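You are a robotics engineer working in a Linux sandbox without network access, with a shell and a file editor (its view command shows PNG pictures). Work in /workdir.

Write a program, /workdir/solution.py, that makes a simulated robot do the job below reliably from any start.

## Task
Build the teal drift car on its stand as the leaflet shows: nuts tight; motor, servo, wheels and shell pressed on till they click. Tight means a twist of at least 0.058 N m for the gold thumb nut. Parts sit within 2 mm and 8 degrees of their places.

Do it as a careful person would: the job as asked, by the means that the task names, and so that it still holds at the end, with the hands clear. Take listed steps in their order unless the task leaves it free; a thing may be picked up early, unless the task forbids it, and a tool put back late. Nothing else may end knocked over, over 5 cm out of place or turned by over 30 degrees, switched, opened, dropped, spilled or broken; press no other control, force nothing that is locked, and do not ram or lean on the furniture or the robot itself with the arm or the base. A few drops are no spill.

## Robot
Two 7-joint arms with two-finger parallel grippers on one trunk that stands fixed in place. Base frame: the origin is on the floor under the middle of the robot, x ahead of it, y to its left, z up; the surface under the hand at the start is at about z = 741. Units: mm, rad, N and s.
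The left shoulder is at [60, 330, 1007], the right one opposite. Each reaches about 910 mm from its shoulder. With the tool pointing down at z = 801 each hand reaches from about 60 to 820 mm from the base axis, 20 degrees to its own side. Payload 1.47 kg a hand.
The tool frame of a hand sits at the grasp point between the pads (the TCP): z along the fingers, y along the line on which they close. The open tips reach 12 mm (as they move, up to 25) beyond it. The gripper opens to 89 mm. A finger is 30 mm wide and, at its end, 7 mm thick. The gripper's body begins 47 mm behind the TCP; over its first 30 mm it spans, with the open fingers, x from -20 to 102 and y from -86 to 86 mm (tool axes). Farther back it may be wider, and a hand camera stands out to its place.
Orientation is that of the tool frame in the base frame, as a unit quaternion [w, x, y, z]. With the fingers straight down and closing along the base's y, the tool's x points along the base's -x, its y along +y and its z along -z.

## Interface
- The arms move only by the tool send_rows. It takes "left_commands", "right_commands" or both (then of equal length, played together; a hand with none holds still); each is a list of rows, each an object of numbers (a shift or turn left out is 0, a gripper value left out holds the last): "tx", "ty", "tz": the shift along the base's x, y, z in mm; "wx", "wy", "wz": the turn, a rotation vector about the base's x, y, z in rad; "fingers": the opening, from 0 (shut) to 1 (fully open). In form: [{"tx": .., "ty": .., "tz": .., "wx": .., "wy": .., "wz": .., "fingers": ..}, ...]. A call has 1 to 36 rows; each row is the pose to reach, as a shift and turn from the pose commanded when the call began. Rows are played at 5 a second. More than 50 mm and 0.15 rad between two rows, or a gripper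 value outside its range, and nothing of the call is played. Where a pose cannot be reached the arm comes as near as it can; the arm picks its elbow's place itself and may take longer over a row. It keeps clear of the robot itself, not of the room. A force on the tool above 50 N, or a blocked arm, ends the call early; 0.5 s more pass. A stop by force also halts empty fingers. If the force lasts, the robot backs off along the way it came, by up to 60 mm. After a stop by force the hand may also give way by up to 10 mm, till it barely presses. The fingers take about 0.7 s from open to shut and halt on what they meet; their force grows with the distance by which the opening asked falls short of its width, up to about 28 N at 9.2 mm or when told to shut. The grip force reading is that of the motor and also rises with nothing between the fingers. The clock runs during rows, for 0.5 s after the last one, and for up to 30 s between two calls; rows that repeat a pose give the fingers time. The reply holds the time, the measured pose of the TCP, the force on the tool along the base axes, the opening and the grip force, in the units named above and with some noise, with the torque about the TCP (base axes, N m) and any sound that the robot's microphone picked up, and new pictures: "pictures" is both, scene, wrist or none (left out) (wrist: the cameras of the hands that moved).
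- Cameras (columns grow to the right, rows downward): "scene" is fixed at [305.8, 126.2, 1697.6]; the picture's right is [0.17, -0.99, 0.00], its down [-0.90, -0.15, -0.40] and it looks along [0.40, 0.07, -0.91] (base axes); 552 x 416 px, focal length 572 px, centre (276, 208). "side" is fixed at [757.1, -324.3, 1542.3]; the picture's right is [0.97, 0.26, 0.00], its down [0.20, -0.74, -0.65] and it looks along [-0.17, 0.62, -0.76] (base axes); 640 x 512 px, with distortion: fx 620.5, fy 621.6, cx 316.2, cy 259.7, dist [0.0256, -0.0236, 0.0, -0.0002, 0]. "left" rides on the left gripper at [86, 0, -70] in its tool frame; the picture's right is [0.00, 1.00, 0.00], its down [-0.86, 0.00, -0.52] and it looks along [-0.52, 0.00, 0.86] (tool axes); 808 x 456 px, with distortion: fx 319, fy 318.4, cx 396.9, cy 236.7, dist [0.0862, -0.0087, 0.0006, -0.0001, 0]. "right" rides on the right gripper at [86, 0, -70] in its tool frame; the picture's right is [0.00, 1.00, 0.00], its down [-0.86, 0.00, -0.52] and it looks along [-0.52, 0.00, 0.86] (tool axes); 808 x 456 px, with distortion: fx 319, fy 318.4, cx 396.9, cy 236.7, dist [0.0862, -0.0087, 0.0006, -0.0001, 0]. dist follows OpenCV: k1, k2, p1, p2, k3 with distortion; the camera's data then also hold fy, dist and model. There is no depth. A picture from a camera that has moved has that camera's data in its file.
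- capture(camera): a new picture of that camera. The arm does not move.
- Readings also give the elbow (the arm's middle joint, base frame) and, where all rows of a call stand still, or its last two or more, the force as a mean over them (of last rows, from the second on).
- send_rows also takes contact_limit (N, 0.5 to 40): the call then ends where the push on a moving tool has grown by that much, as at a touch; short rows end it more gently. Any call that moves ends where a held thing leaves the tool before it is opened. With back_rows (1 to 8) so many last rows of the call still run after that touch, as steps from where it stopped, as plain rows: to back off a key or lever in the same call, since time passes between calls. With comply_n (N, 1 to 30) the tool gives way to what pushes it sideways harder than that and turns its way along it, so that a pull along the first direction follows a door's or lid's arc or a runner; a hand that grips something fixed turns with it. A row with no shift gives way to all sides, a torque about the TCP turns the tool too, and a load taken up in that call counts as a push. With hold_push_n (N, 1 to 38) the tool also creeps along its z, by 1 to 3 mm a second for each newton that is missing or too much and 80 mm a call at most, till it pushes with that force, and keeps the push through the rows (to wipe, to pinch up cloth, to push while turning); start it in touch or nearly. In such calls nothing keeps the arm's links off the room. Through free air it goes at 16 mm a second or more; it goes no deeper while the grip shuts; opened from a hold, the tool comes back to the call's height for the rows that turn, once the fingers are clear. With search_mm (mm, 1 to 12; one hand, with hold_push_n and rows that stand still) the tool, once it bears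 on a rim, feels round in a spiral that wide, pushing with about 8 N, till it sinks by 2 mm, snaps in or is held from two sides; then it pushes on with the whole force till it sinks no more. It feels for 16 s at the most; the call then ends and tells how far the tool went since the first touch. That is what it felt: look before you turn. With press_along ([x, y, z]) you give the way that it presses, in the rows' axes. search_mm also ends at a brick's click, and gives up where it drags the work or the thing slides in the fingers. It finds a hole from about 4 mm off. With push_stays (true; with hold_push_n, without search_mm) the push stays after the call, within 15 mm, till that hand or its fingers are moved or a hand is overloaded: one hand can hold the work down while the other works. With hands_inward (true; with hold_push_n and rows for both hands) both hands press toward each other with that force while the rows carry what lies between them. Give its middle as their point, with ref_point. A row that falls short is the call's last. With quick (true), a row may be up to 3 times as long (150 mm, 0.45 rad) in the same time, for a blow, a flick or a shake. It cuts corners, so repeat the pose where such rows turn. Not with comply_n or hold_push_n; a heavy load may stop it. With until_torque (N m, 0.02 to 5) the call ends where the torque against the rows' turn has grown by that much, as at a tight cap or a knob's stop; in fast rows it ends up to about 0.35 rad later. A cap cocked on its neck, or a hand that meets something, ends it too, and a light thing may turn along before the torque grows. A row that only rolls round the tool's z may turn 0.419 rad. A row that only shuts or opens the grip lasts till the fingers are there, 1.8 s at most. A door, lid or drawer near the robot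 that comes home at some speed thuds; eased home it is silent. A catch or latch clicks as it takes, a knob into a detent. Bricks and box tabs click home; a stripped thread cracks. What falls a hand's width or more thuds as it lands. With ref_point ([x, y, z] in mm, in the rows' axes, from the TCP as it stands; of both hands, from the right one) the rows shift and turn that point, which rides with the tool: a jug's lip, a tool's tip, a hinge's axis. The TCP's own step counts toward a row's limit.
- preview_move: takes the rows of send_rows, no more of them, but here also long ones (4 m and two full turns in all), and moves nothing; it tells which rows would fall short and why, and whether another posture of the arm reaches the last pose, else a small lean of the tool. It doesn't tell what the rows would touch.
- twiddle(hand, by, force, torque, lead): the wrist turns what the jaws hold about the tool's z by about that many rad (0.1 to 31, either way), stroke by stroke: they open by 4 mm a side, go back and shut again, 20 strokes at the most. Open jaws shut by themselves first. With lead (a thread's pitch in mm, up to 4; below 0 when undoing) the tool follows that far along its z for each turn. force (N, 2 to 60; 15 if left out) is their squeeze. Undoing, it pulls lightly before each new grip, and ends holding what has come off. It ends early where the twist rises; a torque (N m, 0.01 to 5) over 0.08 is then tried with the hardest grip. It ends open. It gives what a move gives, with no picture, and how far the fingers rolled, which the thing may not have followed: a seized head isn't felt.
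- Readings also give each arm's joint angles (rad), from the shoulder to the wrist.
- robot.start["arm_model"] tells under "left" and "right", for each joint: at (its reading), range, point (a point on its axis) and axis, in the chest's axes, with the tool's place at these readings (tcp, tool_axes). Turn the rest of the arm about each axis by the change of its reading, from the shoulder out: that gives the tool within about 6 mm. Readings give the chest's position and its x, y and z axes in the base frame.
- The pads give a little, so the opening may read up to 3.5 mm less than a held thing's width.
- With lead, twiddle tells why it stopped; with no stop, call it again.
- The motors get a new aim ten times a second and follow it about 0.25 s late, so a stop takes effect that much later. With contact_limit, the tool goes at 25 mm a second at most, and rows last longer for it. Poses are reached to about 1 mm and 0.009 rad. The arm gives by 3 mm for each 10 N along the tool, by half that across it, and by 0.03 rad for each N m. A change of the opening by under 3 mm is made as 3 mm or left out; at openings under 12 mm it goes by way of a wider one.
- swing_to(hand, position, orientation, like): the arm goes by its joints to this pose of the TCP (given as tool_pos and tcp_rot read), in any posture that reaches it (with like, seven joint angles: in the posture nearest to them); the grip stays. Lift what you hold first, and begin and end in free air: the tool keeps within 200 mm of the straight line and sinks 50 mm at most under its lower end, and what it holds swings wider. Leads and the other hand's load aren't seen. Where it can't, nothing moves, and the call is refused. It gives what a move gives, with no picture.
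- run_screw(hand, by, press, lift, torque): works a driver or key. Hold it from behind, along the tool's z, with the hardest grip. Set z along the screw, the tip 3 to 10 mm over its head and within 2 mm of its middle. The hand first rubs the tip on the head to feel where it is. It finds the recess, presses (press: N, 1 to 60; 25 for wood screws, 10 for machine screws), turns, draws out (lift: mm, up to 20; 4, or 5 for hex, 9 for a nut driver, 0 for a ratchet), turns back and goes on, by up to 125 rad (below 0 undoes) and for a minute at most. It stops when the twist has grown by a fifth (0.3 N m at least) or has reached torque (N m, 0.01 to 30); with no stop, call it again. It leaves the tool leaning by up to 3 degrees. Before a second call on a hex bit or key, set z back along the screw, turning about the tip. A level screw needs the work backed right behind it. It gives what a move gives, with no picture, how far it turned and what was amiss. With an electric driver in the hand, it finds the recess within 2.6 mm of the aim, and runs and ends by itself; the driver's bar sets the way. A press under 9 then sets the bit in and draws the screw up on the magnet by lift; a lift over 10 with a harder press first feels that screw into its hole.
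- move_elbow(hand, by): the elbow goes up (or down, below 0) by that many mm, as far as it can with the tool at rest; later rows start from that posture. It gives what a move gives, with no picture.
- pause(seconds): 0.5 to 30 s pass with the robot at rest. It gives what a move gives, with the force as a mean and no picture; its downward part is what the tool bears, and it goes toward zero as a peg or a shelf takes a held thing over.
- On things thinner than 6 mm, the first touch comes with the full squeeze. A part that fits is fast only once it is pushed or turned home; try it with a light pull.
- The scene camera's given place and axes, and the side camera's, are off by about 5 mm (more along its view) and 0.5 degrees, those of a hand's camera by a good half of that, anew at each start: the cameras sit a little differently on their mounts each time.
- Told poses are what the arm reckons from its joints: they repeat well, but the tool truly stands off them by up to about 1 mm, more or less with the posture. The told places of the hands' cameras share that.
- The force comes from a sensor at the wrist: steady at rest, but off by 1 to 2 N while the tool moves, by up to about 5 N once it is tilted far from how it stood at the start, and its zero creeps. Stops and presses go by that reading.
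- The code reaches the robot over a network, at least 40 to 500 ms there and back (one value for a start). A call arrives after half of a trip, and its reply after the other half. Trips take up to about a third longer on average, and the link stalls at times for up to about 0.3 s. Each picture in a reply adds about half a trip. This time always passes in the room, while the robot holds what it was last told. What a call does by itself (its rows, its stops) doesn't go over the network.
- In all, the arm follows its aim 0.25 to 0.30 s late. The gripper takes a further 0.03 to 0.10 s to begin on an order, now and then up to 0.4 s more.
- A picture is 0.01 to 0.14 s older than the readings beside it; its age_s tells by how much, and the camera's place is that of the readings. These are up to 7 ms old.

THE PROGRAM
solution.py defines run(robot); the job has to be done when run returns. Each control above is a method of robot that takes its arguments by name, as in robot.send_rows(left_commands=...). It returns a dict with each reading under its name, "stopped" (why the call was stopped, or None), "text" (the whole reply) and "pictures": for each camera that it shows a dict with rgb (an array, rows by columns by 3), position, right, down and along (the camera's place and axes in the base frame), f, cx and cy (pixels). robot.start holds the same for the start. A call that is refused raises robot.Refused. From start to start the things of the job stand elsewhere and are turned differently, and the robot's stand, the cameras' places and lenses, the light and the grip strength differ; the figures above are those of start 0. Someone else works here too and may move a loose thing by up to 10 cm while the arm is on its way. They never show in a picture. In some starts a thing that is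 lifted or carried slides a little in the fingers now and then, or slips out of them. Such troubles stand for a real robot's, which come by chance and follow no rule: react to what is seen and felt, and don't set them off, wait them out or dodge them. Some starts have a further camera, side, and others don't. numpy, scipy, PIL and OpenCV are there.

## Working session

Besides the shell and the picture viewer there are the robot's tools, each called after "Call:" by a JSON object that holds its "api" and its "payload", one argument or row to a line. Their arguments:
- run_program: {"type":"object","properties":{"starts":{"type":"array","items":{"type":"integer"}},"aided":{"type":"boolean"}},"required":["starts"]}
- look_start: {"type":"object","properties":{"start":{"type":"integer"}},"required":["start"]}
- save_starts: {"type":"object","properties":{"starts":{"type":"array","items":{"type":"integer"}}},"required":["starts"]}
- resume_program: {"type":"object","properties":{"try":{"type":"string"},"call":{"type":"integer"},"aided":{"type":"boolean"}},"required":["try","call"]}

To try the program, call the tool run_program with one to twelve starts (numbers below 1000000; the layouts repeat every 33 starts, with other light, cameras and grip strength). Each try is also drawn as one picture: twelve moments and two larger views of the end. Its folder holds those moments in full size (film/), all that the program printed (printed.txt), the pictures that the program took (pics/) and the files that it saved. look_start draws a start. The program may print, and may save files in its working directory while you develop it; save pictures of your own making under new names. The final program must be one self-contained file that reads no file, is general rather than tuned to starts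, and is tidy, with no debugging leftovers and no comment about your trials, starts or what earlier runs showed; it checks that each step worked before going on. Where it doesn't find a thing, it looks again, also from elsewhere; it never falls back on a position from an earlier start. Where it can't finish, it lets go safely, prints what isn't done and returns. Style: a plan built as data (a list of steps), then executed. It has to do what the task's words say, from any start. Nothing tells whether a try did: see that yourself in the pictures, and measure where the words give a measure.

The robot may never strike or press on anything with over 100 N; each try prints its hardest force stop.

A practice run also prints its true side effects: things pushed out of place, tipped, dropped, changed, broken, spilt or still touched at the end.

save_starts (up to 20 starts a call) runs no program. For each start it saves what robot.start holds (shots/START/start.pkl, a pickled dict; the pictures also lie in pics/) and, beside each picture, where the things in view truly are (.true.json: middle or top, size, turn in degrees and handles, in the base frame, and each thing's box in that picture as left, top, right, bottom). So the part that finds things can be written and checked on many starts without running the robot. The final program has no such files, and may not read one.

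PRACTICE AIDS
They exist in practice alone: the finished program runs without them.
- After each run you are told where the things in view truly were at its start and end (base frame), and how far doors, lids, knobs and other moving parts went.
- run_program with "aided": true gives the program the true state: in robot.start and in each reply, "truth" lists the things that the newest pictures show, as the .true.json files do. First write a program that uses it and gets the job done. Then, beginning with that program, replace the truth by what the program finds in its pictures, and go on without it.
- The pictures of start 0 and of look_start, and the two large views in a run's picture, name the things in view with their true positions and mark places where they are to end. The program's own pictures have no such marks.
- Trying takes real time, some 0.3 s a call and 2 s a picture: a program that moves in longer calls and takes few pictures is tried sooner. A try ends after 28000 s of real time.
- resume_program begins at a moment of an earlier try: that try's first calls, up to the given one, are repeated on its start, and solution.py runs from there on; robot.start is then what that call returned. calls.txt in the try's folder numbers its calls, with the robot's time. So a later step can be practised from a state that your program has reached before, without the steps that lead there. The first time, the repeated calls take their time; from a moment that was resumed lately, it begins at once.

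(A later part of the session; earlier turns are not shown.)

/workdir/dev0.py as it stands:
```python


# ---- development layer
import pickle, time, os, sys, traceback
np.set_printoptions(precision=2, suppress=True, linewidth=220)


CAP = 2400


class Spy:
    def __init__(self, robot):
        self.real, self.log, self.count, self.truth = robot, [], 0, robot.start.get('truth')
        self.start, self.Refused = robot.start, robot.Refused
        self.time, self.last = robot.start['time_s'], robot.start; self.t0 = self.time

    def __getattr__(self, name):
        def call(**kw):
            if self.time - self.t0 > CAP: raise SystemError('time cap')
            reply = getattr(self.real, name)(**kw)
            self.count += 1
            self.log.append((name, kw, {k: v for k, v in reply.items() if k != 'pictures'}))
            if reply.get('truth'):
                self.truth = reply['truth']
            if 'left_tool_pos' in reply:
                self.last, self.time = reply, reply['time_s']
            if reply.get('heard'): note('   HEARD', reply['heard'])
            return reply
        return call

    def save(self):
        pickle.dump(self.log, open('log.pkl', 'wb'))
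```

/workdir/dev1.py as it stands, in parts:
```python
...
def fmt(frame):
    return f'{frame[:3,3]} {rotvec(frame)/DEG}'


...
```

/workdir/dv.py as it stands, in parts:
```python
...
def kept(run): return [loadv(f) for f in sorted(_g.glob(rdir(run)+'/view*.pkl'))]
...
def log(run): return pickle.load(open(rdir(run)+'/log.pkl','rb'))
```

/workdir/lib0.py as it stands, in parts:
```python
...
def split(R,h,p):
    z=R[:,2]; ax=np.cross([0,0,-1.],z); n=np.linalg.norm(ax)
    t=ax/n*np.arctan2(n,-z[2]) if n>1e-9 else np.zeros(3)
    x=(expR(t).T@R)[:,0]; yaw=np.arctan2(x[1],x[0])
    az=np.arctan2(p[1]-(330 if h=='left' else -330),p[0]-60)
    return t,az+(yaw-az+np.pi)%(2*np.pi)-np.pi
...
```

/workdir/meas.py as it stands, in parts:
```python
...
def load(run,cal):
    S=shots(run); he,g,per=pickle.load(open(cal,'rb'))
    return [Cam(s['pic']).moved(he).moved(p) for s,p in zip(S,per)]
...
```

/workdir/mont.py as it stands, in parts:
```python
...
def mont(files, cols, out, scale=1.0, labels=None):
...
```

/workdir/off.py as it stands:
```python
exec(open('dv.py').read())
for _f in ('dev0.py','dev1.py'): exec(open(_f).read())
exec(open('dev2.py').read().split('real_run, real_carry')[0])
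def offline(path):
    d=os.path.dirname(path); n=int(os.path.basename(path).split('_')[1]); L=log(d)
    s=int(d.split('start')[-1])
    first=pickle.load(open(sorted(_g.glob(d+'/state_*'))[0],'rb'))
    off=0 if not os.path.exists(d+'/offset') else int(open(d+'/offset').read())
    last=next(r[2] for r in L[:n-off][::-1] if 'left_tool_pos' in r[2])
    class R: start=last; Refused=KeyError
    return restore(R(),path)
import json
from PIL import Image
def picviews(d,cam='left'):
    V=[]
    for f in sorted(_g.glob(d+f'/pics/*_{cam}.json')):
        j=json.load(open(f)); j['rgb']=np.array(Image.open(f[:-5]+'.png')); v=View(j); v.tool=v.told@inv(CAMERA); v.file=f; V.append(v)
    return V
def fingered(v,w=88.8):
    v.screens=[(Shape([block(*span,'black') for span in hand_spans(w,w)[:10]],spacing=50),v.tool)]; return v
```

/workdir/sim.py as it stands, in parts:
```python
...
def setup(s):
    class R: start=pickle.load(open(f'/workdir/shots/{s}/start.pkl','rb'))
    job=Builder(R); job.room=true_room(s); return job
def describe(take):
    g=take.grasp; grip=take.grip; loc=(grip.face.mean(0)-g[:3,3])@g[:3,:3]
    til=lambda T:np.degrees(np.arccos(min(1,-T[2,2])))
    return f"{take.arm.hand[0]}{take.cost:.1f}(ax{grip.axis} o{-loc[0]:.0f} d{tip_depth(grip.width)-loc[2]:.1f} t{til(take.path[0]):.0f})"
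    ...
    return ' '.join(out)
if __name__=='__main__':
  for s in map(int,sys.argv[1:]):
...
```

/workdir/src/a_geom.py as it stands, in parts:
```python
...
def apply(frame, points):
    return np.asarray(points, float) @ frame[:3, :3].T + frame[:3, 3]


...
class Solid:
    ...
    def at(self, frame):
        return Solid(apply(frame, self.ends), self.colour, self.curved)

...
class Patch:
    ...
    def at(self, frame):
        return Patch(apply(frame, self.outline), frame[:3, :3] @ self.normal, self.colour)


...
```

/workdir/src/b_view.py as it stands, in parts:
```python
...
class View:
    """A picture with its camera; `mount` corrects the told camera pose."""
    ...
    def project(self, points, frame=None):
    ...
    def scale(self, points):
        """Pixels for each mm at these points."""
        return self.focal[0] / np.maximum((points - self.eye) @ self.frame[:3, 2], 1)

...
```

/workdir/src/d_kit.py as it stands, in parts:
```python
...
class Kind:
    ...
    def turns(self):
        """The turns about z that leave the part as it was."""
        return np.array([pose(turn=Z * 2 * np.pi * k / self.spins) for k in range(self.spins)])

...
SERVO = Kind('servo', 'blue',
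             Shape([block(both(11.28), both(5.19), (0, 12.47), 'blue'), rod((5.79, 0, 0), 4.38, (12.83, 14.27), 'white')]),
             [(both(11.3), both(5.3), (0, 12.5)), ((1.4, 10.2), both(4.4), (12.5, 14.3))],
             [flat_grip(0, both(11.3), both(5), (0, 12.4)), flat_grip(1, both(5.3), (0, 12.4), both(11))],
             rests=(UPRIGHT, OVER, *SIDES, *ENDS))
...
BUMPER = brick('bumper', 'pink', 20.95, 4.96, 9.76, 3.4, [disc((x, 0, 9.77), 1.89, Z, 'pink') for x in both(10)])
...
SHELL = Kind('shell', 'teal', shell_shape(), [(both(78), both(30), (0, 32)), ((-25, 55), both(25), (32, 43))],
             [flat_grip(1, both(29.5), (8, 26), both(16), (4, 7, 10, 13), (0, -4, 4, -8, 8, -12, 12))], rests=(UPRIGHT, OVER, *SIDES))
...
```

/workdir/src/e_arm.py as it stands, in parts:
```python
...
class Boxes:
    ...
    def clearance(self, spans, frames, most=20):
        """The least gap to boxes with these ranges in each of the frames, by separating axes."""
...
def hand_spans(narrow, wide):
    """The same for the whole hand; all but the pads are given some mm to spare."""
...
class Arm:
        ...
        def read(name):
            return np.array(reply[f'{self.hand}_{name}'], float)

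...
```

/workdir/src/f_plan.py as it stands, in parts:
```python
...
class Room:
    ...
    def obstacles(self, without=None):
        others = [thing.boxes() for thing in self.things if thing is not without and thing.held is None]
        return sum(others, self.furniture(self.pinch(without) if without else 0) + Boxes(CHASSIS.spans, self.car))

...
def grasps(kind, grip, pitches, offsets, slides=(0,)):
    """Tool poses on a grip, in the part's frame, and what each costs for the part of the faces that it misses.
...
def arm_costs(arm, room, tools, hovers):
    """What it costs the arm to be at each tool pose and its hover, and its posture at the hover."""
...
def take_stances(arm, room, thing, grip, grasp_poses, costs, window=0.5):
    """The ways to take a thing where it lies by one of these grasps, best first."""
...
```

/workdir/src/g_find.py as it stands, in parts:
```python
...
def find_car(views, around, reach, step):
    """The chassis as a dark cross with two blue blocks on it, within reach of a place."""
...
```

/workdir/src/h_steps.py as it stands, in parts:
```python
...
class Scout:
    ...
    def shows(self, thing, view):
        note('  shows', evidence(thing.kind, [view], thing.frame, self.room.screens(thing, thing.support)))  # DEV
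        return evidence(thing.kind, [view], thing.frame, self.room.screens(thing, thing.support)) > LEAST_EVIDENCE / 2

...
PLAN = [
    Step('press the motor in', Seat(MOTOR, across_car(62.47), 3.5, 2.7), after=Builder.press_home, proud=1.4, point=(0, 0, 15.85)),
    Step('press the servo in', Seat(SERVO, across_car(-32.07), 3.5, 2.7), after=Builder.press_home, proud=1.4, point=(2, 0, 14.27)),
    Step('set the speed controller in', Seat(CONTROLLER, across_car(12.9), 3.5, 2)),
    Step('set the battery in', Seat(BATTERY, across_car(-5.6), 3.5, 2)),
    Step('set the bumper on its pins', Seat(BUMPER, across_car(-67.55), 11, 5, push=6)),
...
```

View /workdir/v/m.png

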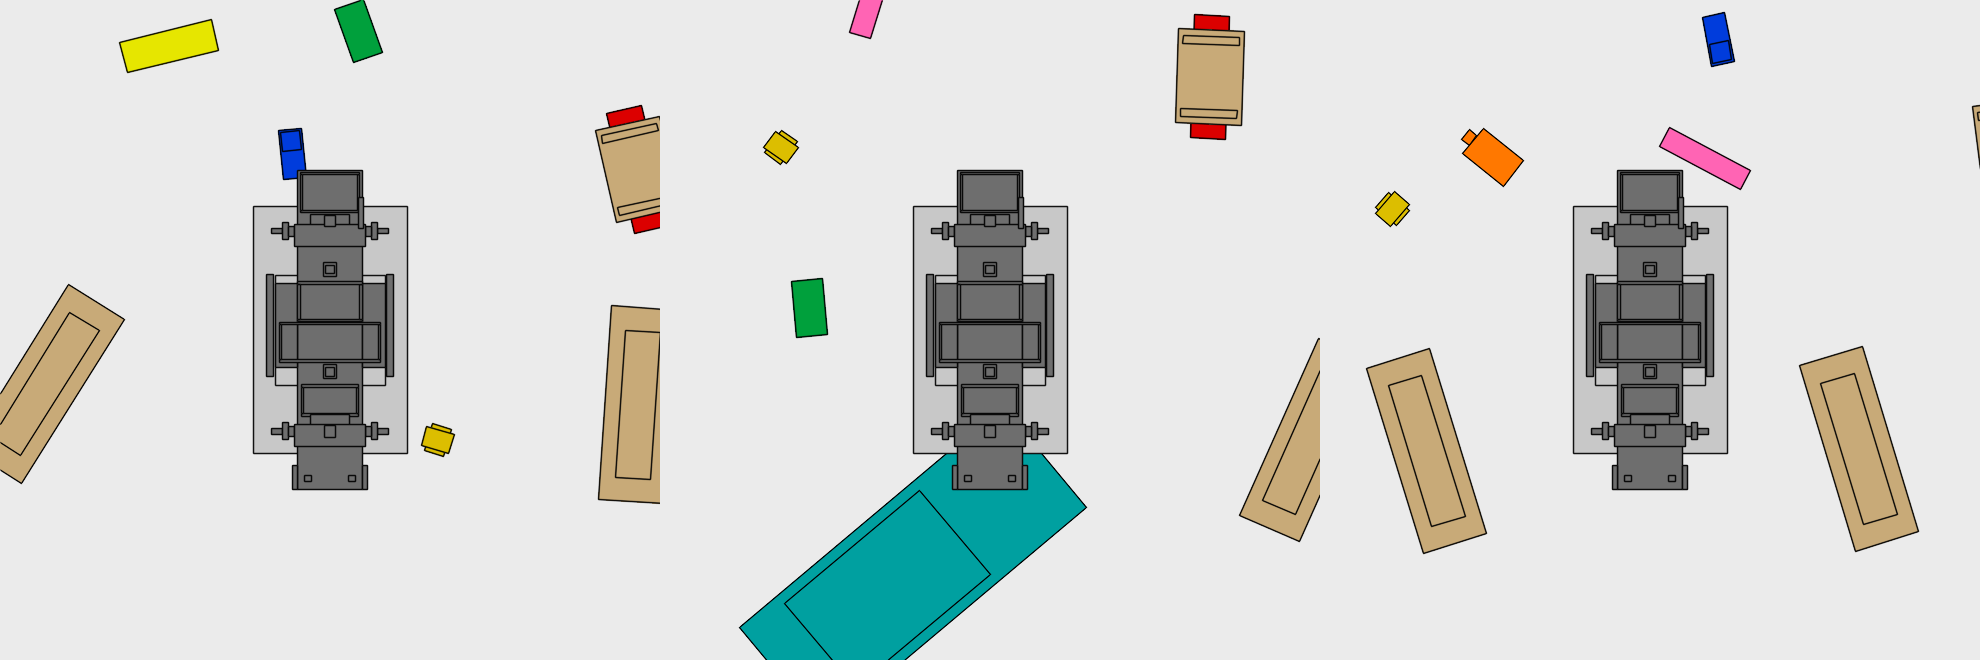

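```bash
cd /workdir && for s in 14 35 36 37 43 57; do echo "--- $s"; grep -E 'INJECT|TROUBLE|reloc|take ' runs/023_start$s/notes.txt | cut -c1-130 | awk '{k=$0; sub(/^\[[0-9]+ [0-9]+s\] /,"",k); if (k!=p) print; p=k}' | grep -v -E 'take (motor|servo|speed|battery|bumper)' | tail -22; done
```

```text
--- 14
[666 1322s]  relocating to [552.49 -71.03 753.34] [118.77 -31.82 -17.62] 7.16 None
[666 1322s]  take nut left at [549.07 -60.68 747.66] cost 4.5 axis 0 off 10 depth 2.0 tilt 50 open +12
[696 1388s]  relocating to [547.47 -75.34 743.4 ] [-19.98  19.98 -88.38] 6.65 None
[696 1388s]  take nut left at [551.73 -71.37 748.08] cost 0.8 axis 0 off 10 depth 3.0 tilt 0 open +12
[725 1448s]  relocating to [ 506.27 -118.15  743.4 ] [ -8.89 -33.19 146.79] 6.71 None
[725 1448s]  take nut left at [547.87 -75.88 748.09] cost 0.8 axis 0 off 10 depth 3.0 tilt 0 open +12
[755 1505s]  relocating to [ 506.27 -118.15  743.4 ] [ -8.89 -33.19 146.79] 6.52 None
[755 1505s]  take nut left at [ 506.82 -117.4   748.02] cost 0.8 axis 0 off 10 depth 3.0 tilt 0 open +12
[759 1522s]  relocating to [ 506.27 -118.15  743.4 ] [ -8.89 -33.19 146.79] 6.52 None
[759 1522s]  take nut left at [ 506.78 -117.15  748.  ] cost 0.8 axis 0 off 10 depth 3.0 tilt 0 open +12
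[788 1568s]  relocating to [ 509.32 -117.85  753.34] [108.84 -62.84 -34.78] 7.16 None
[788 1568s]  take nut left at [ 505.91 -118.69  747.61] cost 4.5 axis 0 off 10 depth 2.0 tilt 50 open +12
[818 1630s] TROUBLE the nut cannot be taken
[831 1656s]  relocating to [ 500.01 -120.34  753.34] [92.15 92.15 51.01] 7.19 None
[831 1656s]  take nut left at [ 507.34 -118.35  747.57] cost 4.6 axis 0 off 10 depth 1.0 tilt 50 open +12
[843 1687s] TROUBLE the part slipped out of the fingers
[857 1706s]  relocating to [ 506.27 -133.15  743.4 ] [ -8.89 -33.19 146.79] 7.42 None
[857 1706s]  take nut left at [ 479.49 -184.38  746.06] cost 1.5 axis 0 off 10 depth 3.0 tilt 0 open +12
[867 1732s] TROUBLE the fingers missed the nut
[881 1752s]  relocating to [ 506.27 -133.15  743.4 ] [ -8.89 -33.19 146.79] 7.41 None
[881 1752s]  take nut left at [ 481.72 -183.53  746.05] cost 1.5 axis 0 off 10 depth 3.0 tilt 0 open +12
[891 1781s] TROUBLE the fingers missed the nut
--- 35
[26 63s] INJECTED DROP motor
[27 64s] TROUBLE injected drop
[41 88s]  relocating to [517.89  98.34 745.86] [ -11.24   41.95 -144.84] 5.77 None
[154 294s] INJECTED DROP speed controller
[155 295s] TROUBLE injected drop
[260 497s]  take top deck left at [680.65  71.5  754.15] cost 1.5 axis 0 off -0 depth 3.5 tilt 0 open +12
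[282 535s]  take nut left at [759.63 368.83 747.82] cost 1.0 axis 0 off -0 depth 3.0 tilt 0 open +12
[305 570s]  take nut left at [447.81 -11.75 745.74] cost 1.3 axis 0 off -0 depth 2.0 tilt 0 open +12
[329 611s]  take wheel left at [605.69 335.26 758.19] cost 1.8 axis 0 off 12 depth 4.5 tilt 0 open +12
[339 630s] INJECTED DROP wheel
[340 632s] TROUBLE injected drop
[354 655s]  take wheel left at [564.16 344.5  758.21] cost 1.4 axis 0 off 12 depth 4.5 tilt 0 open +12
[379 714s]  take wheel left at [589.44  12.58 758.76] cost 1.1 axis 0 off -4 depth 3.0 tilt 0 open +12
[405 761s]  take wheel left at [633.56  15.27 758.76] cost 1.4 axis 0 off -12 depth 4.5 tilt 0 open +12
[430 806s] TROUBLE the wheel cannot be taken
--- 36
[251 463s]  take top deck left at [740.49   0.65 753.93] cost 2.2 axis 1 off 2 depth 3.0 tilt 15 open +12
[260 486s] TROUBLE the fingers missed the top deck
[274 510s]  take top deck left at [740.06   0.93 754.01] cost 2.2 axis 1 off 2 depth 3.0 tilt 15 open +12
[284 536s] TROUBLE the fingers missed the top deck
[298 559s]  take top deck left at [738.95  -3.05 753.84] cost 2.2 axis 1 off -2 depth 3.0 tilt 15 open +12
[308 585s] TROUBLE the fingers missed the top deck
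[322 611s]  relocating to [460.   60.2 744.6] [ -0.   -52.21 172.26] 8.98 None
[329 640s]  take top deck right at [738.97 -12.49 743.44] cost 5.6 axis 0 off 10 depth 1.2 tilt 30 open +12
[362 703s]  take top deck left at [459.25  60.5  741.33] cost 1.8 axis 1 off -0 depth 1.2 tilt 0 open +12
[386 754s]  relocating to [685.   239.76 742.15] [0. 0. 0.] 3.23 None
[386 754s]  take nut left at [792.87 111.5  748.1 ] cost 2.2 axis 0 off -0 depth 2.0 tilt 10 open +12
[403 792s]  take nut left at [685.65 239.   748.04] cost 1.4 axis 0 off -0 depth 3.0 tilt 0 open +12
[425 824s]  relocating to [685.   239.76 742.15] [0. 0. 0.] 2.32 None
[425 824s]  take nut left at [759.96 158.17 748.19] cost 1.5 axis 0 off -5 depth 4.5 tilt 0 open +12
[441 857s]  take nut left at [685.34 239.52 748.04] cost 1.4 axis 0 off -0 depth 3.0 tilt 0 open +12
[463 891s]  take wheel left at [585.23  73.13 758.79] cost 1.9 axis 0 off 12 depth 4.5 tilt 0 open +12
[489 941s]  take wheel left at [622.16  48.79 758.72] cost 0.9 axis 0 off 4 depth 3.0 tilt 0 open +12
[501 964s] INJECTED DROP wheel
[502 966s] TROUBLE injected drop
[516 989s]  take wheel left at [535.27 273.97 758.67] cost 1.7 axis 0 off 4 depth 3.0 tilt 0 open +12
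[541 1044s]  take wheel left at [578.23 284.34 758.95] cost 1.8 axis 0 off 12 depth 4.5 tilt 0 open +12
[567 1090s] TROUBLE the wheel cannot be taken
--- 37
[50 81s]  relocating to [ 505.   -134.98  741.51] [  0.   0. 180.] 4.27 None
[108 162s]  relocating to [ 505.   -134.98  741.51] [  0.   0. 180.] 2.34 5.12
[136 201s] INJECTED DROP speed controller
[137 203s] TROUBLE injected drop
[199 288s]  relocating to [460.   150.02 739.51] [  0.   0. -60.] 4.02 None
[226 332s] INJECTED DROP bumper
[227 333s] TROUBLE injected drop
[241 351s]  relocating to [430.   147.28 742.29] [-34.1   0.    0. ] 9.91 None
[293 444s]  take top deck left at [758.55  -2.65 753.7 ] cost 2.4 axis 1 off 4 depth 3.0 tilt 20 open +12
[315 473s]  take nut left at [558.81  89.18 747.58] cost 1.0 axis 0 off -0 depth 3.0 tilt 0 open +12
[327 493s] INJECTED DROP nut
[328 494s] TROUBLE injected drop
[342 514s]  take nut left at [652.46 279.76 747.42] cost 1.4 axis 0 off -0 depth 3.0 tilt 0 open +12
[365 551s]  relocating to [507.49  94.33 753.16] [118.77 -31.82 -17.62] 7.18 None
[365 551s]  take nut left at [530.71  87.92 747.49] cost 4.5 axis 0 off 10 depth 2.0 tilt 50 open +12
[396 603s]  take nut left at [508.75  92.85 747.44] cost 1.0 axis 0 off -0 depth 3.0 tilt 0 open +12
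[450 681s] TROUBLE the nut does not find its seat
[480 721s] TROUBLE the nut does not sit right
[493 739s] TROUBLE the nut cannot be taken
--- 43
[26 54s] TROUBLE injected drop
[88 159s]  relocating to [505.   119.55 741.94] [  0.   0. 180.] 2.17 None
[171 273s] INJECTED DROP battery
[172 274s] TROUBLE injected drop
[212 330s]  relocating to [520.   -15.45 741.94] [ 0.  0. 90.] 3.45 None
[255 389s]  take top deck left at [761.18 -10.67 753.66] cost 2.4 axis 1 off 4 depth 3.0 tilt 20 open +12
[266 404s] INJECTED DROP top deck
[267 405s] TROUBLE injected drop
[281 424s]  take top deck left at [740.8   -8.87 753.77] cost 2.2 axis 1 off 2 depth 3.0 tilt 15 open +12
[290 444s] TROUBLE the fingers missed the top deck
[304 463s]  take top deck left at [740.81  -8.9  753.77] cost 2.2 axis 1 off 2 depth 3.0 tilt 15 open +12
[314 485s] TROUBLE the fingers missed the top deck
[328 505s]  take top deck left at [741.35  -9.92 753.79] cost 2.2 axis 1 off 2 depth 3.0 tilt 15 open +12
[338 526s] TROUBLE the fingers missed the top deck
[352 546s]  take top deck left at [738.29 -14.29 753.77] cost 2.2 axis 1 off 2 depth 3.0 tilt 15 open +12
[361 565s] TROUBLE the fingers missed the top deck
[375 582s]  take top deck left at [737.91 -15.02 753.86] cost 2.2 axis 1 off 2 depth 3.0 tilt 15 open +12
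[385 601s] TROUBLE the fingers missed the top deck
[399 620s]  take top deck left at [734.88 -16.61 753.72] cost 2.2 axis 1 off 2 depth 3.0 tilt 15 open +12
[409 640s] TROUBLE the fingers missed the top deck
[423 657s]  take top deck left at [732.3  -20.36 753.84] cost 2.2 axis 1 off -2 depth 3.0 tilt 15 open +12
[432 679s] TROUBLE the fingers missed the top deck
--- 57
[53 85s] TROUBLE the servo is not where it was
[115 171s] INJECTED DROP speed controller
[116 172s] TROUBLE injected drop
[152 225s]  relocating to [520.    44.89 741.6 ] [ 0.  0. 90.] 4.73 None
[206 305s] INJECTED DROP bumper
[207 306s] TROUBLE injected drop
[222 326s]  relocating to [517.63  43.52 748.38] [-30.89  17.83 -58.15] 9.15 None
[285 424s]  take top deck left at [769.17  95.86 753.63] cost 2.1 axis 1 off 2 depth 3.0 tilt 15 open +12
[308 450s]  take nut left at [635.22  51.38 747.36] cost 1.0 axis 0 off -0 depth 3.0 tilt 0 open +12
[331 479s]  take nut left at [738.5  253.68 747.44] cost 1.4 axis 0 off -0 depth 3.0 tilt 0 open +12
[354 509s]  take wheel left at [628.69 -12.3  758.09] cost 1.9 axis 0 off 12 depth 4.5 tilt 0 open +12
[380 546s]  take wheel left at [670.6    1.86 758.37] cost 0.9 axis 0 off 4 depth 3.0 tilt 0 open +12
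[391 565s] INJECTED DROP wheel
[392 566s] TROUBLE injected drop
[406 583s]  take wheel left at [670.66   1.5  757.91] cost 0.9 axis 0 off 4 depth 3.0 tilt 0 open +12
[431 622s]  take wheel left at [570.71 238.55 757.71] cost 2.1 axis 0 off 12 depth 4.5 tilt 0 open +12
[458 661s]  take wheel left at [614.84 242.14 757.79] cost 1.2 axis 0 off 8 depth 3.0 tilt 0 open +12
[470 679s] INJECTED DROP wheel
[471 680s] TROUBLE injected drop
[485 699s] TROUBLE the wheel cannot be taken
```

```bash
cd /workdir && cat > /tmp/r4.py <<'E'
exec(open('off.py').read())
def crop(v,P,half=35,out=200):
    p=v.project(np.array(P,float)); h=half*v.scale(np.array(P,float))
    if not v.shows(np.array(P,float))[0]: return None
    M=np.array([[out/2/h,0,out/2-p[0]*out/2/h],[0,out/2/h,out/2-p[1]*out/2/h]])
    return cv2.warpAffine(gam(v.rgb[:,:,::-1],0.7),M,(out,out),flags=cv2.INTER_CUBIC)
def last_truth(d,word):
    L=log(d); seen={}
    for r in L[::-1]:
        for t in r[2].get('truth') or []:
            if word in t['name'] and not any(np.linalg.norm(np.subtract(t['centre'],c))<8 for c in seen): seen[tuple(t['centre'])]=t
        if len(seen)>6: break
    return list(seen.values())
if __name__=='__main__':
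  ims=[]
  for s,word in ((35,'wheel'),(36,'wheel'),(57,'wheel'),(43,'deck'),(37,'nut'),(14,'nut')):
    d=f'runs/023_start{s}'; L=log(d)
    T=[t for r in L[-16:] for t in r[2].get('truth') or [] if word in t['name']]
    U={}
    for t in T: U[tuple(np.round(np.array(t['centre'])/6))]=t
    print(s,[(t['name'],t['centre'],t['size'],t['yaw']) for t in U.values()])
E
python /tmp/r4.py | cut -c1-1200
```

```text
35 [('white-spoked kit wheel', [610.0, 202.0, 806.0], [25.0, 25.0, 9.0], 179.0), ('white-spoked kit wheel', [610.0, 349.0, 752.0], [25.0, 25.0, 9.0], 70.0), ('white-spoked kit wheel', [701.0, 201.0, 806.0], [25.0, 25.0, 9.0], -1.0), ('white-spoked kit wheel', [609.0, 148.0, 806.0], [25.0, 25.0, 9.0], 4.0), ('wheel rack', [585.0, 340.0, 746.0], [30.0, 88.0, 9.0], -102.0), ('wheel rack', [612.0, 14.0, 746.0], [30.0, 88.0, 9.0], -86.0)]
36 [('white-spoked kit wheel', [701.0, 151.0, 806.0], [25.0, 25.0, 9.0], -1.0), ('white-spoked kit wheel', [609.0, 100.0, 806.0], [25.0, 25.0, 9.0], 179.0), ('white-spoked kit wheel', [610.0, 152.0, 806.0], [25.0, 25.0, 9.0], 179.0), ('white-spoked kit wheel', [624.0, 65.0, 752.0], [25.0, 25.0, 9.0], -132.0), ('wheel rack', [605.0, 60.0, 746.0], [30.0, 88.0, 9.0], -123.0), ('wheel rack', [557.0, 279.0, 746.0], [30.0, 88.0, 9.0], -76.0)]
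57 [('white-spoked kit wheel', [609.0, 99.0, 806.0], [25.0, 25.0, 9.0], -175.0), ('white-spoked kit wheel', [605.0, 257.0, 752.0], [25.0, 25.0, 9.0], 99.0), ('white-spoked kit wheel', [610.0, 152.0, 806.0], [25.0, 25.0, 9.0], -1.0), ('white-spoked kit wheel', [701.0, 151.0, 806.0], [25.0, 25.0, 9.0], -1.0), ('wheel rack', [594.0, 241.0, 746.0], [30.0, 88.0, 9.0], -85.0), ('wheel rack', [650.0, -5.0, 746.0], [30.0, 88.0, 9.0], -72.0)]
43 [('red top deck', [731.0, -21.0, 751.0], [16.0, 56.0, 2.0], -130.0), ('deck rest', [762.0, -22.0, 747.0], [30.0, 44.0, 11.0], -92.0)]
37 [('gold thumb nut', [636.0, 125.0, 823.0], [13.0, 13.0, 12.0], -126.0), ('gold thumb nut', [692.0, 124.0, 819.0], [13.0, 13.0, 12.0], 110.0)]
14 [('gold thumb nut', [636.0, 125.0, 819.0], [13.0, 13.0, 12.0], 16.0), ('gold thumb nut', [483.0, -181.0, 746.0], [13.0, 13.0, 12.0], -11.0), ('gold thumb nut', [483.0, -181.0, 748.0], [13.0, 13.0, 12.0], -15.0)]
```

```bash
cd /workdir && cat > /tmp/r5.py <<'E'
exec(open('/tmp/r4.py').read().split("if __name__")[0])
ims=[]
for s,P,half in ((35,(610,349,752),35),(36,(624,65,752),35),(57,(605,257,752),35),(43,(731,-21,751),45),(37,(692,124,819),25),(14,(483,-181,746),18)):
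    V=kept(f'runs/023_start{s}')[-7:]
    row=[c for c in (crop(v,P,half,240) for v in V) if c is not None][-6:]
    ims+=row+[np.zeros((240,240,3),np.uint8)]*(6-len(row))
mont(ims,6,'v/m.png')
E
python /tmp/r5.py
```

```text
(no output)
```

View /workdir/v/m.png

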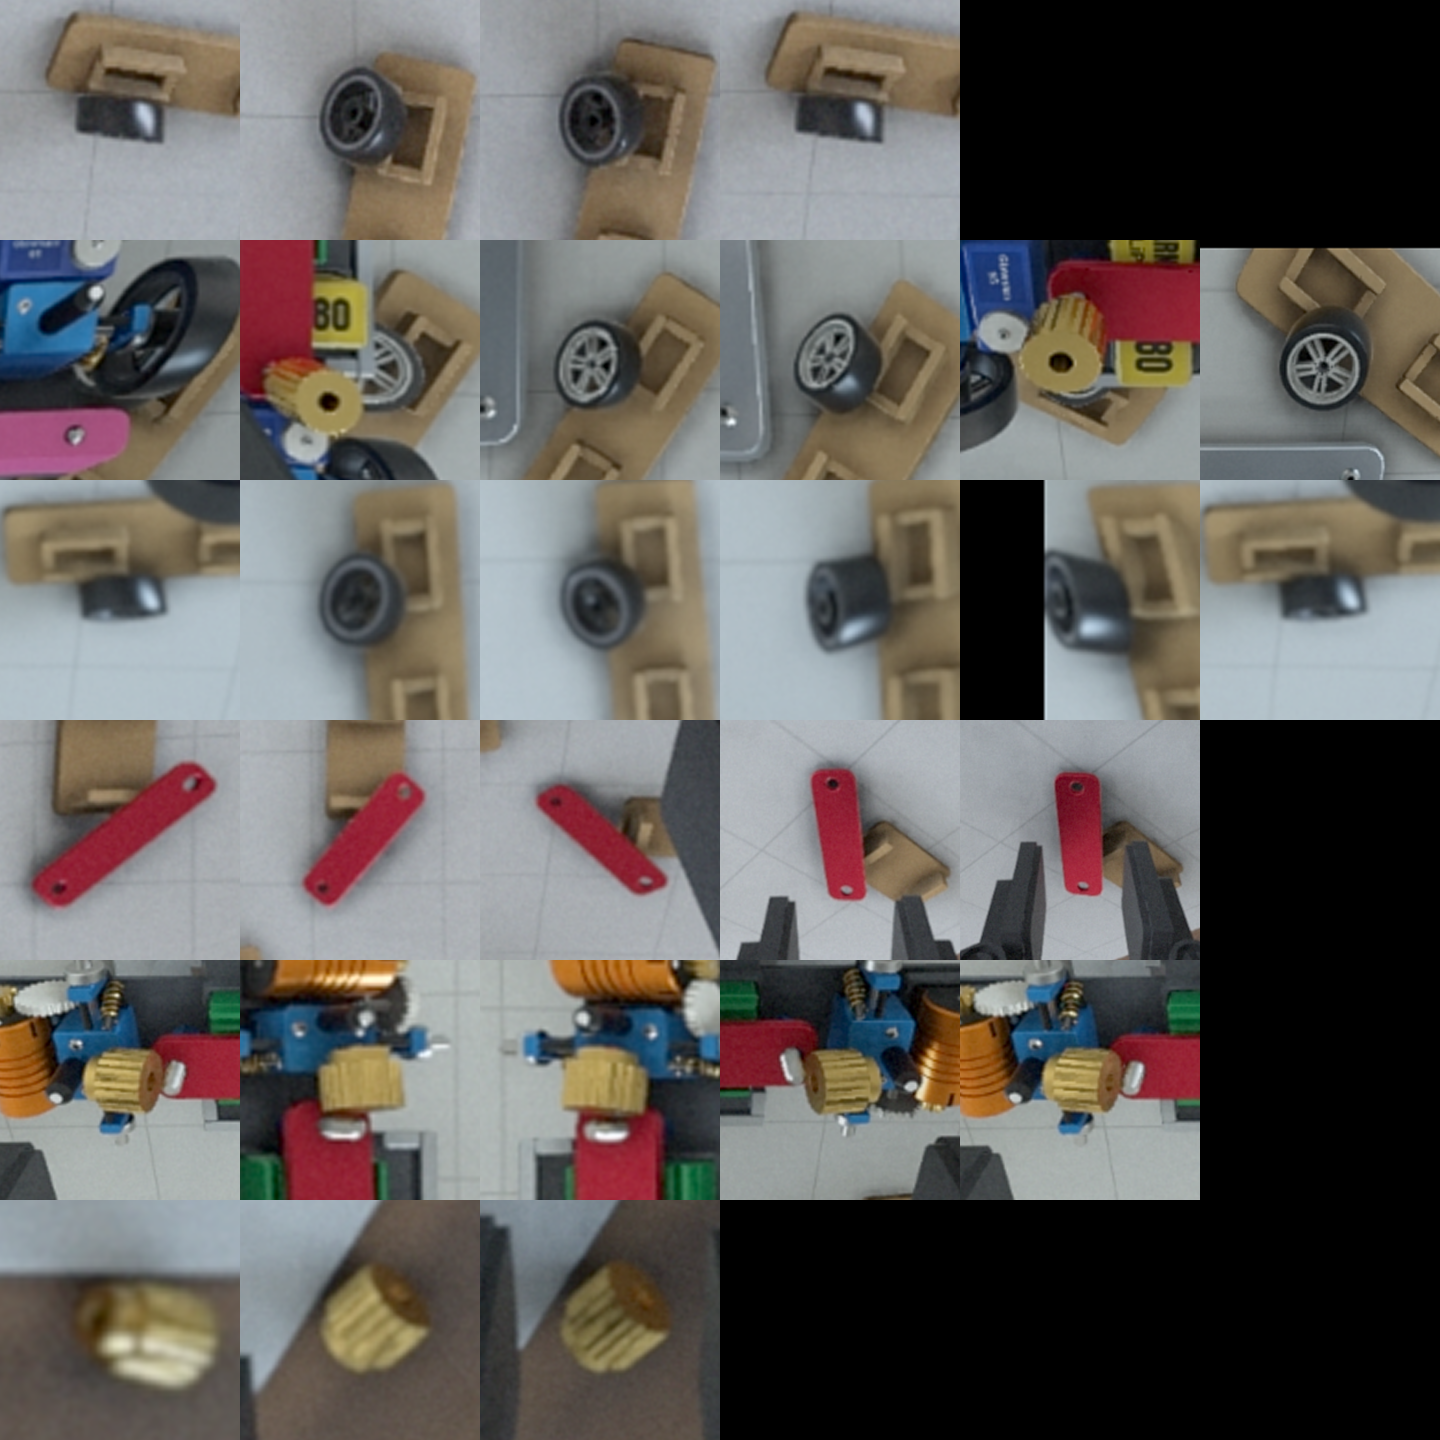

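```bash
cd /workdir && cat > /tmp/r6.py <<'E'
exec(open('/tmp/r4.py').read().split("if __name__")[0])
ims=[];lab=[]
for s in (14,35,36,37,43,57):
    for v in kept(f'runs/023_start{s}'):
        if v.tag in('near',) and v.at[2,2]<0.9 and v.kind!='wheel' or (v.tag=='near' and v.kind in ('speed controller','battery','bumper','servo') and s in(35,37,43,57)):
            k=KINDS[v.kind]; c=crop(v,apply(v.at,k.middle),max(k.size*0.62,13),190)
            if c is not None: ims.append(c); lab.append(f'{s} {v.file[-7:-4]} z{v.at[2,2]:.1f}')
print(len(ims)); mont(ims[:60],10,'v/m.png',labels=lab[:60])
E
python /tmp/r6.py
```

```text
52
```

View /workdir/v/m.png

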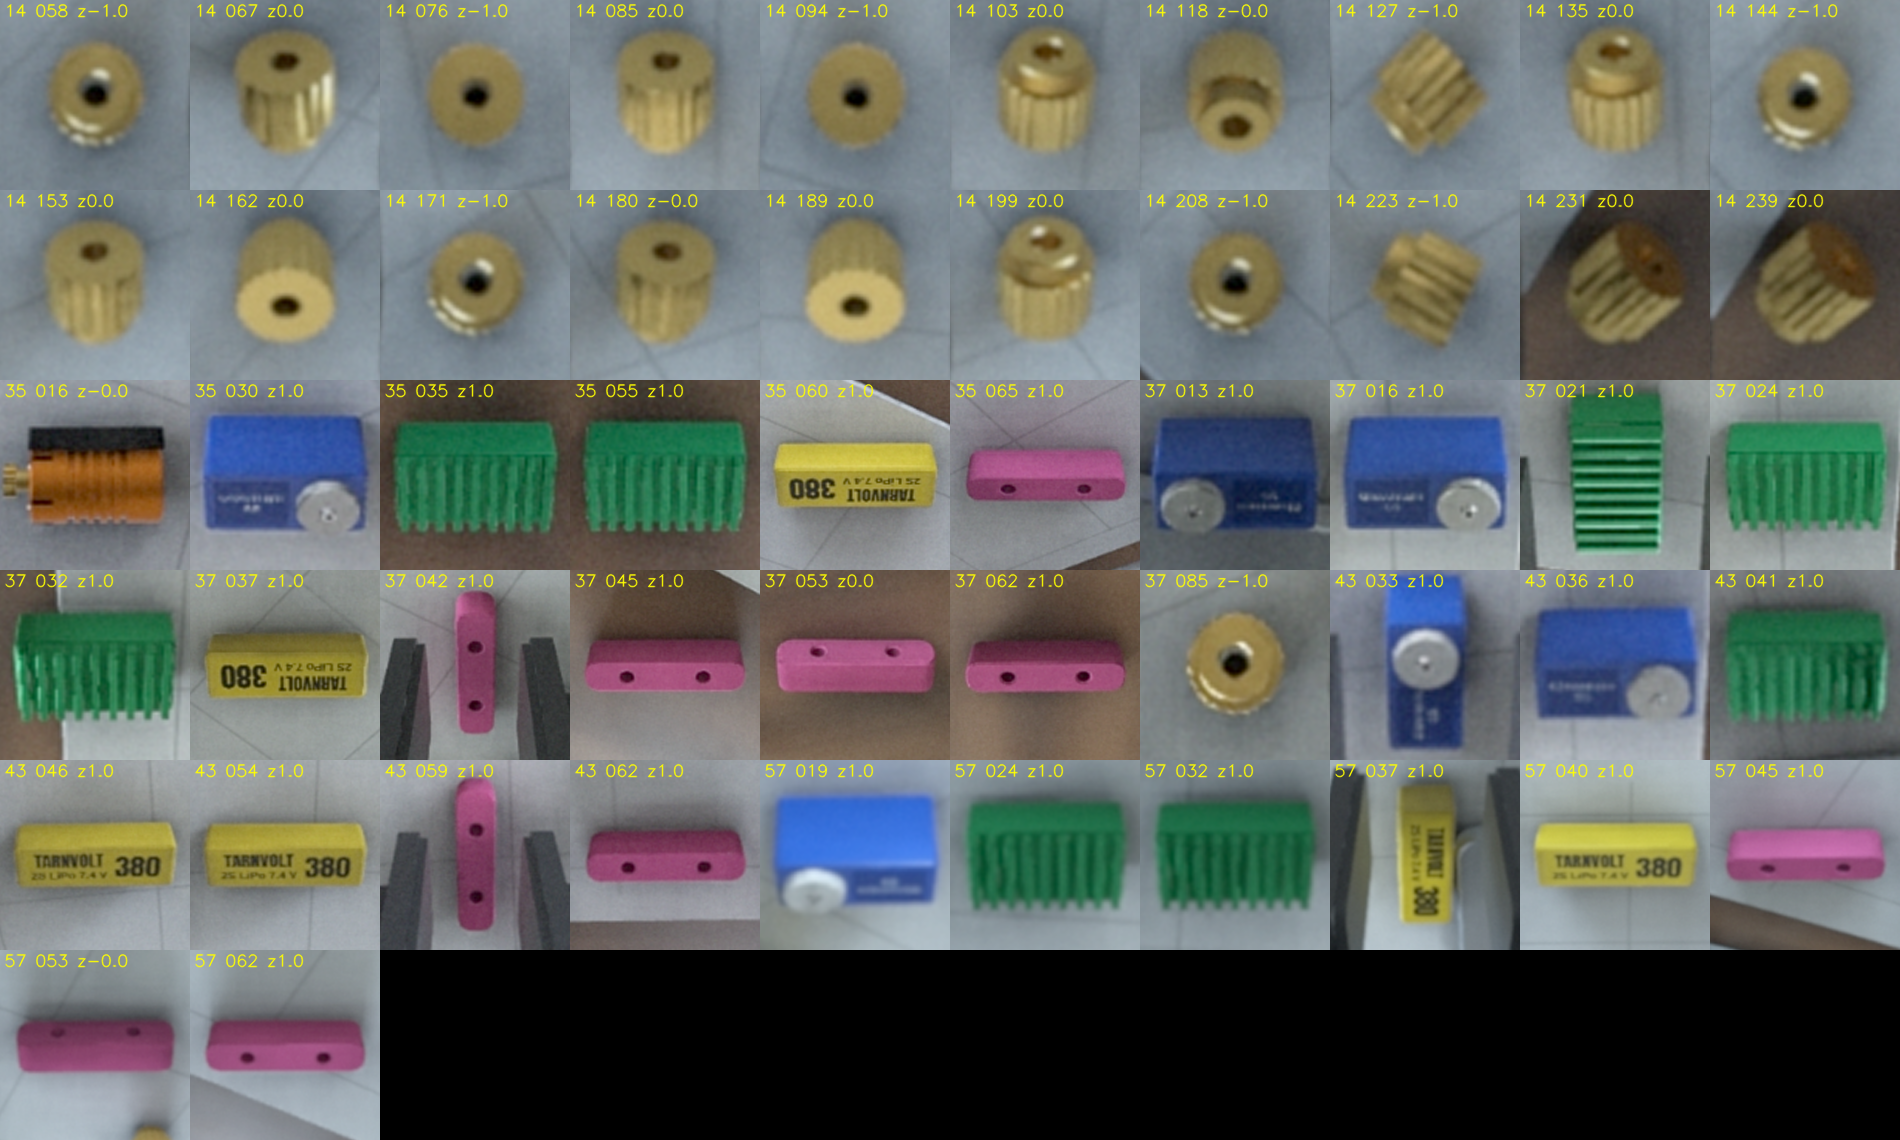

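```bash
cd /workdir && cat > /tmp/r7.py <<'E'
exec(open('sim.py').read().split("if __name__")[0])
for s,kind in ((19,SERVO),(23,BUMPER),(21,SHELL)):
    job=setup(s); room=job.room
    for step in PLAN:
        if step.seat.kind is kind: break
        th=next(t for t in room.things if t.kind is step.seat.kind and not t.seat); th.frame=room.car@step.seat.frame; th.seat=step.seat
    th=next(t for t in room.things if t.kind is kind)
    print(s,fmt(th.frame))
    for arm in job.arms:
      for grip in kind.grips:
        t0=time.time()
        poses,costs=grasps(kind,grip,range(-70,71,5),range(-20,21,2),(0,-15,15))
        tools=(th.frame@kind.turns()[:,None]@poses[None]).reshape(-1,4,4); 
        ob=room.obstacles(th); g=ob.clearance(hand_spans(grip.width,grip.width+6),tools,4)
        ok=g>0.8
        c,_=arm_costs(arm,room,tools[ok],tools[ok]) if ok.any() else (np.array([]),0)
        T=take_stances(arm,room,th,grip,poses,costs)
        print('  ',arm.hand,'axis',grip.axis,len(tools),'clear',ok.sum(),'reach',np.isfinite(c).sum(),'takes',[describe(t) for t in T[:3]],f'{time.time()-t0:.0f}s')
E
python /tmp/r7.py; python - <<'E'
import json,glob
for f in glob.glob('/workdir/shots/21/pics/*.true.json'):
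    print(f,[(t['name'],t['centre'],t['yaw']) for t in json.load(open(f))['things'] if any(w in t['name'] for w in ('chassis','shell','stand'))])
E
```

```text
19 [735. 142. 742.] [0. 0. 6.]
   left axis 0 6300 clear 131 reach 120 takes ['l5.7(ax0 o10 d3.0 t55)', 'l5.8(ax0 o8 d1.0 t50)', 'l5.8(ax0 o8 d2.0 t50)'] 4s
   left axis 1 7752 clear 466 reach 18 takes [] 8s
   right axis 0 6300 clear 131 reach 0 takes [] 5s
   right axis 1 7752 clear 466 reach 0 takes [] 9s
23 [733. 100. 742.] [ 0.  0. 62.]
   left axis 0 5942 clear 355 reach 0 takes [] 6s
   left axis 1 18440 clear 37 reach 1 takes ['l8.2(ax1 o7 d-4.3 t55)'] 14s
   right axis 0 5942 clear 355 reach 0 takes [] 6s
   right axis 1 18440 clear 37 reach 17 takes ['r6.6(ax1 o10 d-1.0 t60)', 'r6.8(ax1 o10 d0.0 t60)', 'r6.8(ax1 o12 d2.0 t65)'] 13s
21 [547. 160. 742.] [  0.   0. 130.]
   left axis 1 4840 clear 1561 reach 1561 takes [] 13s
   right axis 1 4840 clear 1561 reach 1185 takes [] 14s
/workdir/shots/21/pics/000_side.true.json [('teal body shell', [547.0, 160.0, 764.0], 40.0)]
/workdir/shots/21/pics/000_scene.true.json [('teal body shell', [547.0, 160.0, 764.0], 40.0)]
/workdir/shots/21/pics/000_right.true.json [('teal body shell', [547.0, 160.0, 764.0], 40.0)]
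/workdir/shots/21/pics/000_left.true.json [('teal body shell', [547.0, 160.0, 764.0], 40.0)]
```

```bash
cd /workdir && cat > /tmp/r8.py <<'E'
exec(open('/tmp/r4.py').read().split("if __name__")[0])
st=pickle.load(open('shots/21/start.pkl','rb'))
ims=[]
for n,p in st['pictures'].items():
    v=View(p); v.rgb=v.rgb.copy()
    c=crop(v,(610,140,770),150,480)
    if c is not None: ims.append(c)
mont(ims,4,'v/m.png')
print(find_car([View(st['pictures']['scene'])],(660,150,797),180,3)[0][:3,3])
import json,glob
print(sorted((t['centre'][2]) for s in range(33) for t in json.load(open(f'shots/{s}/pics/000_scene.true.json'))['things'] if 'shell' in t['name']))
E
python /tmp/r8.py
```

```text
[651.81 132.29 797.88]
[762.0, 762.0, 763.0, 764.0, 764.0, 764.0, 764.0, 764.0, 764.0, 764.0, 764.0, 764.0, 764.0, 764.0, 764.0, 764.0, 764.0, 764.0, 764.0, 764.0, 764.0, 764.0, 764.0, 764.0, 764.0, 764.0, 764.0, 764.0, 764.0, 764.0, 764.0, 764.0, 764.0]
```

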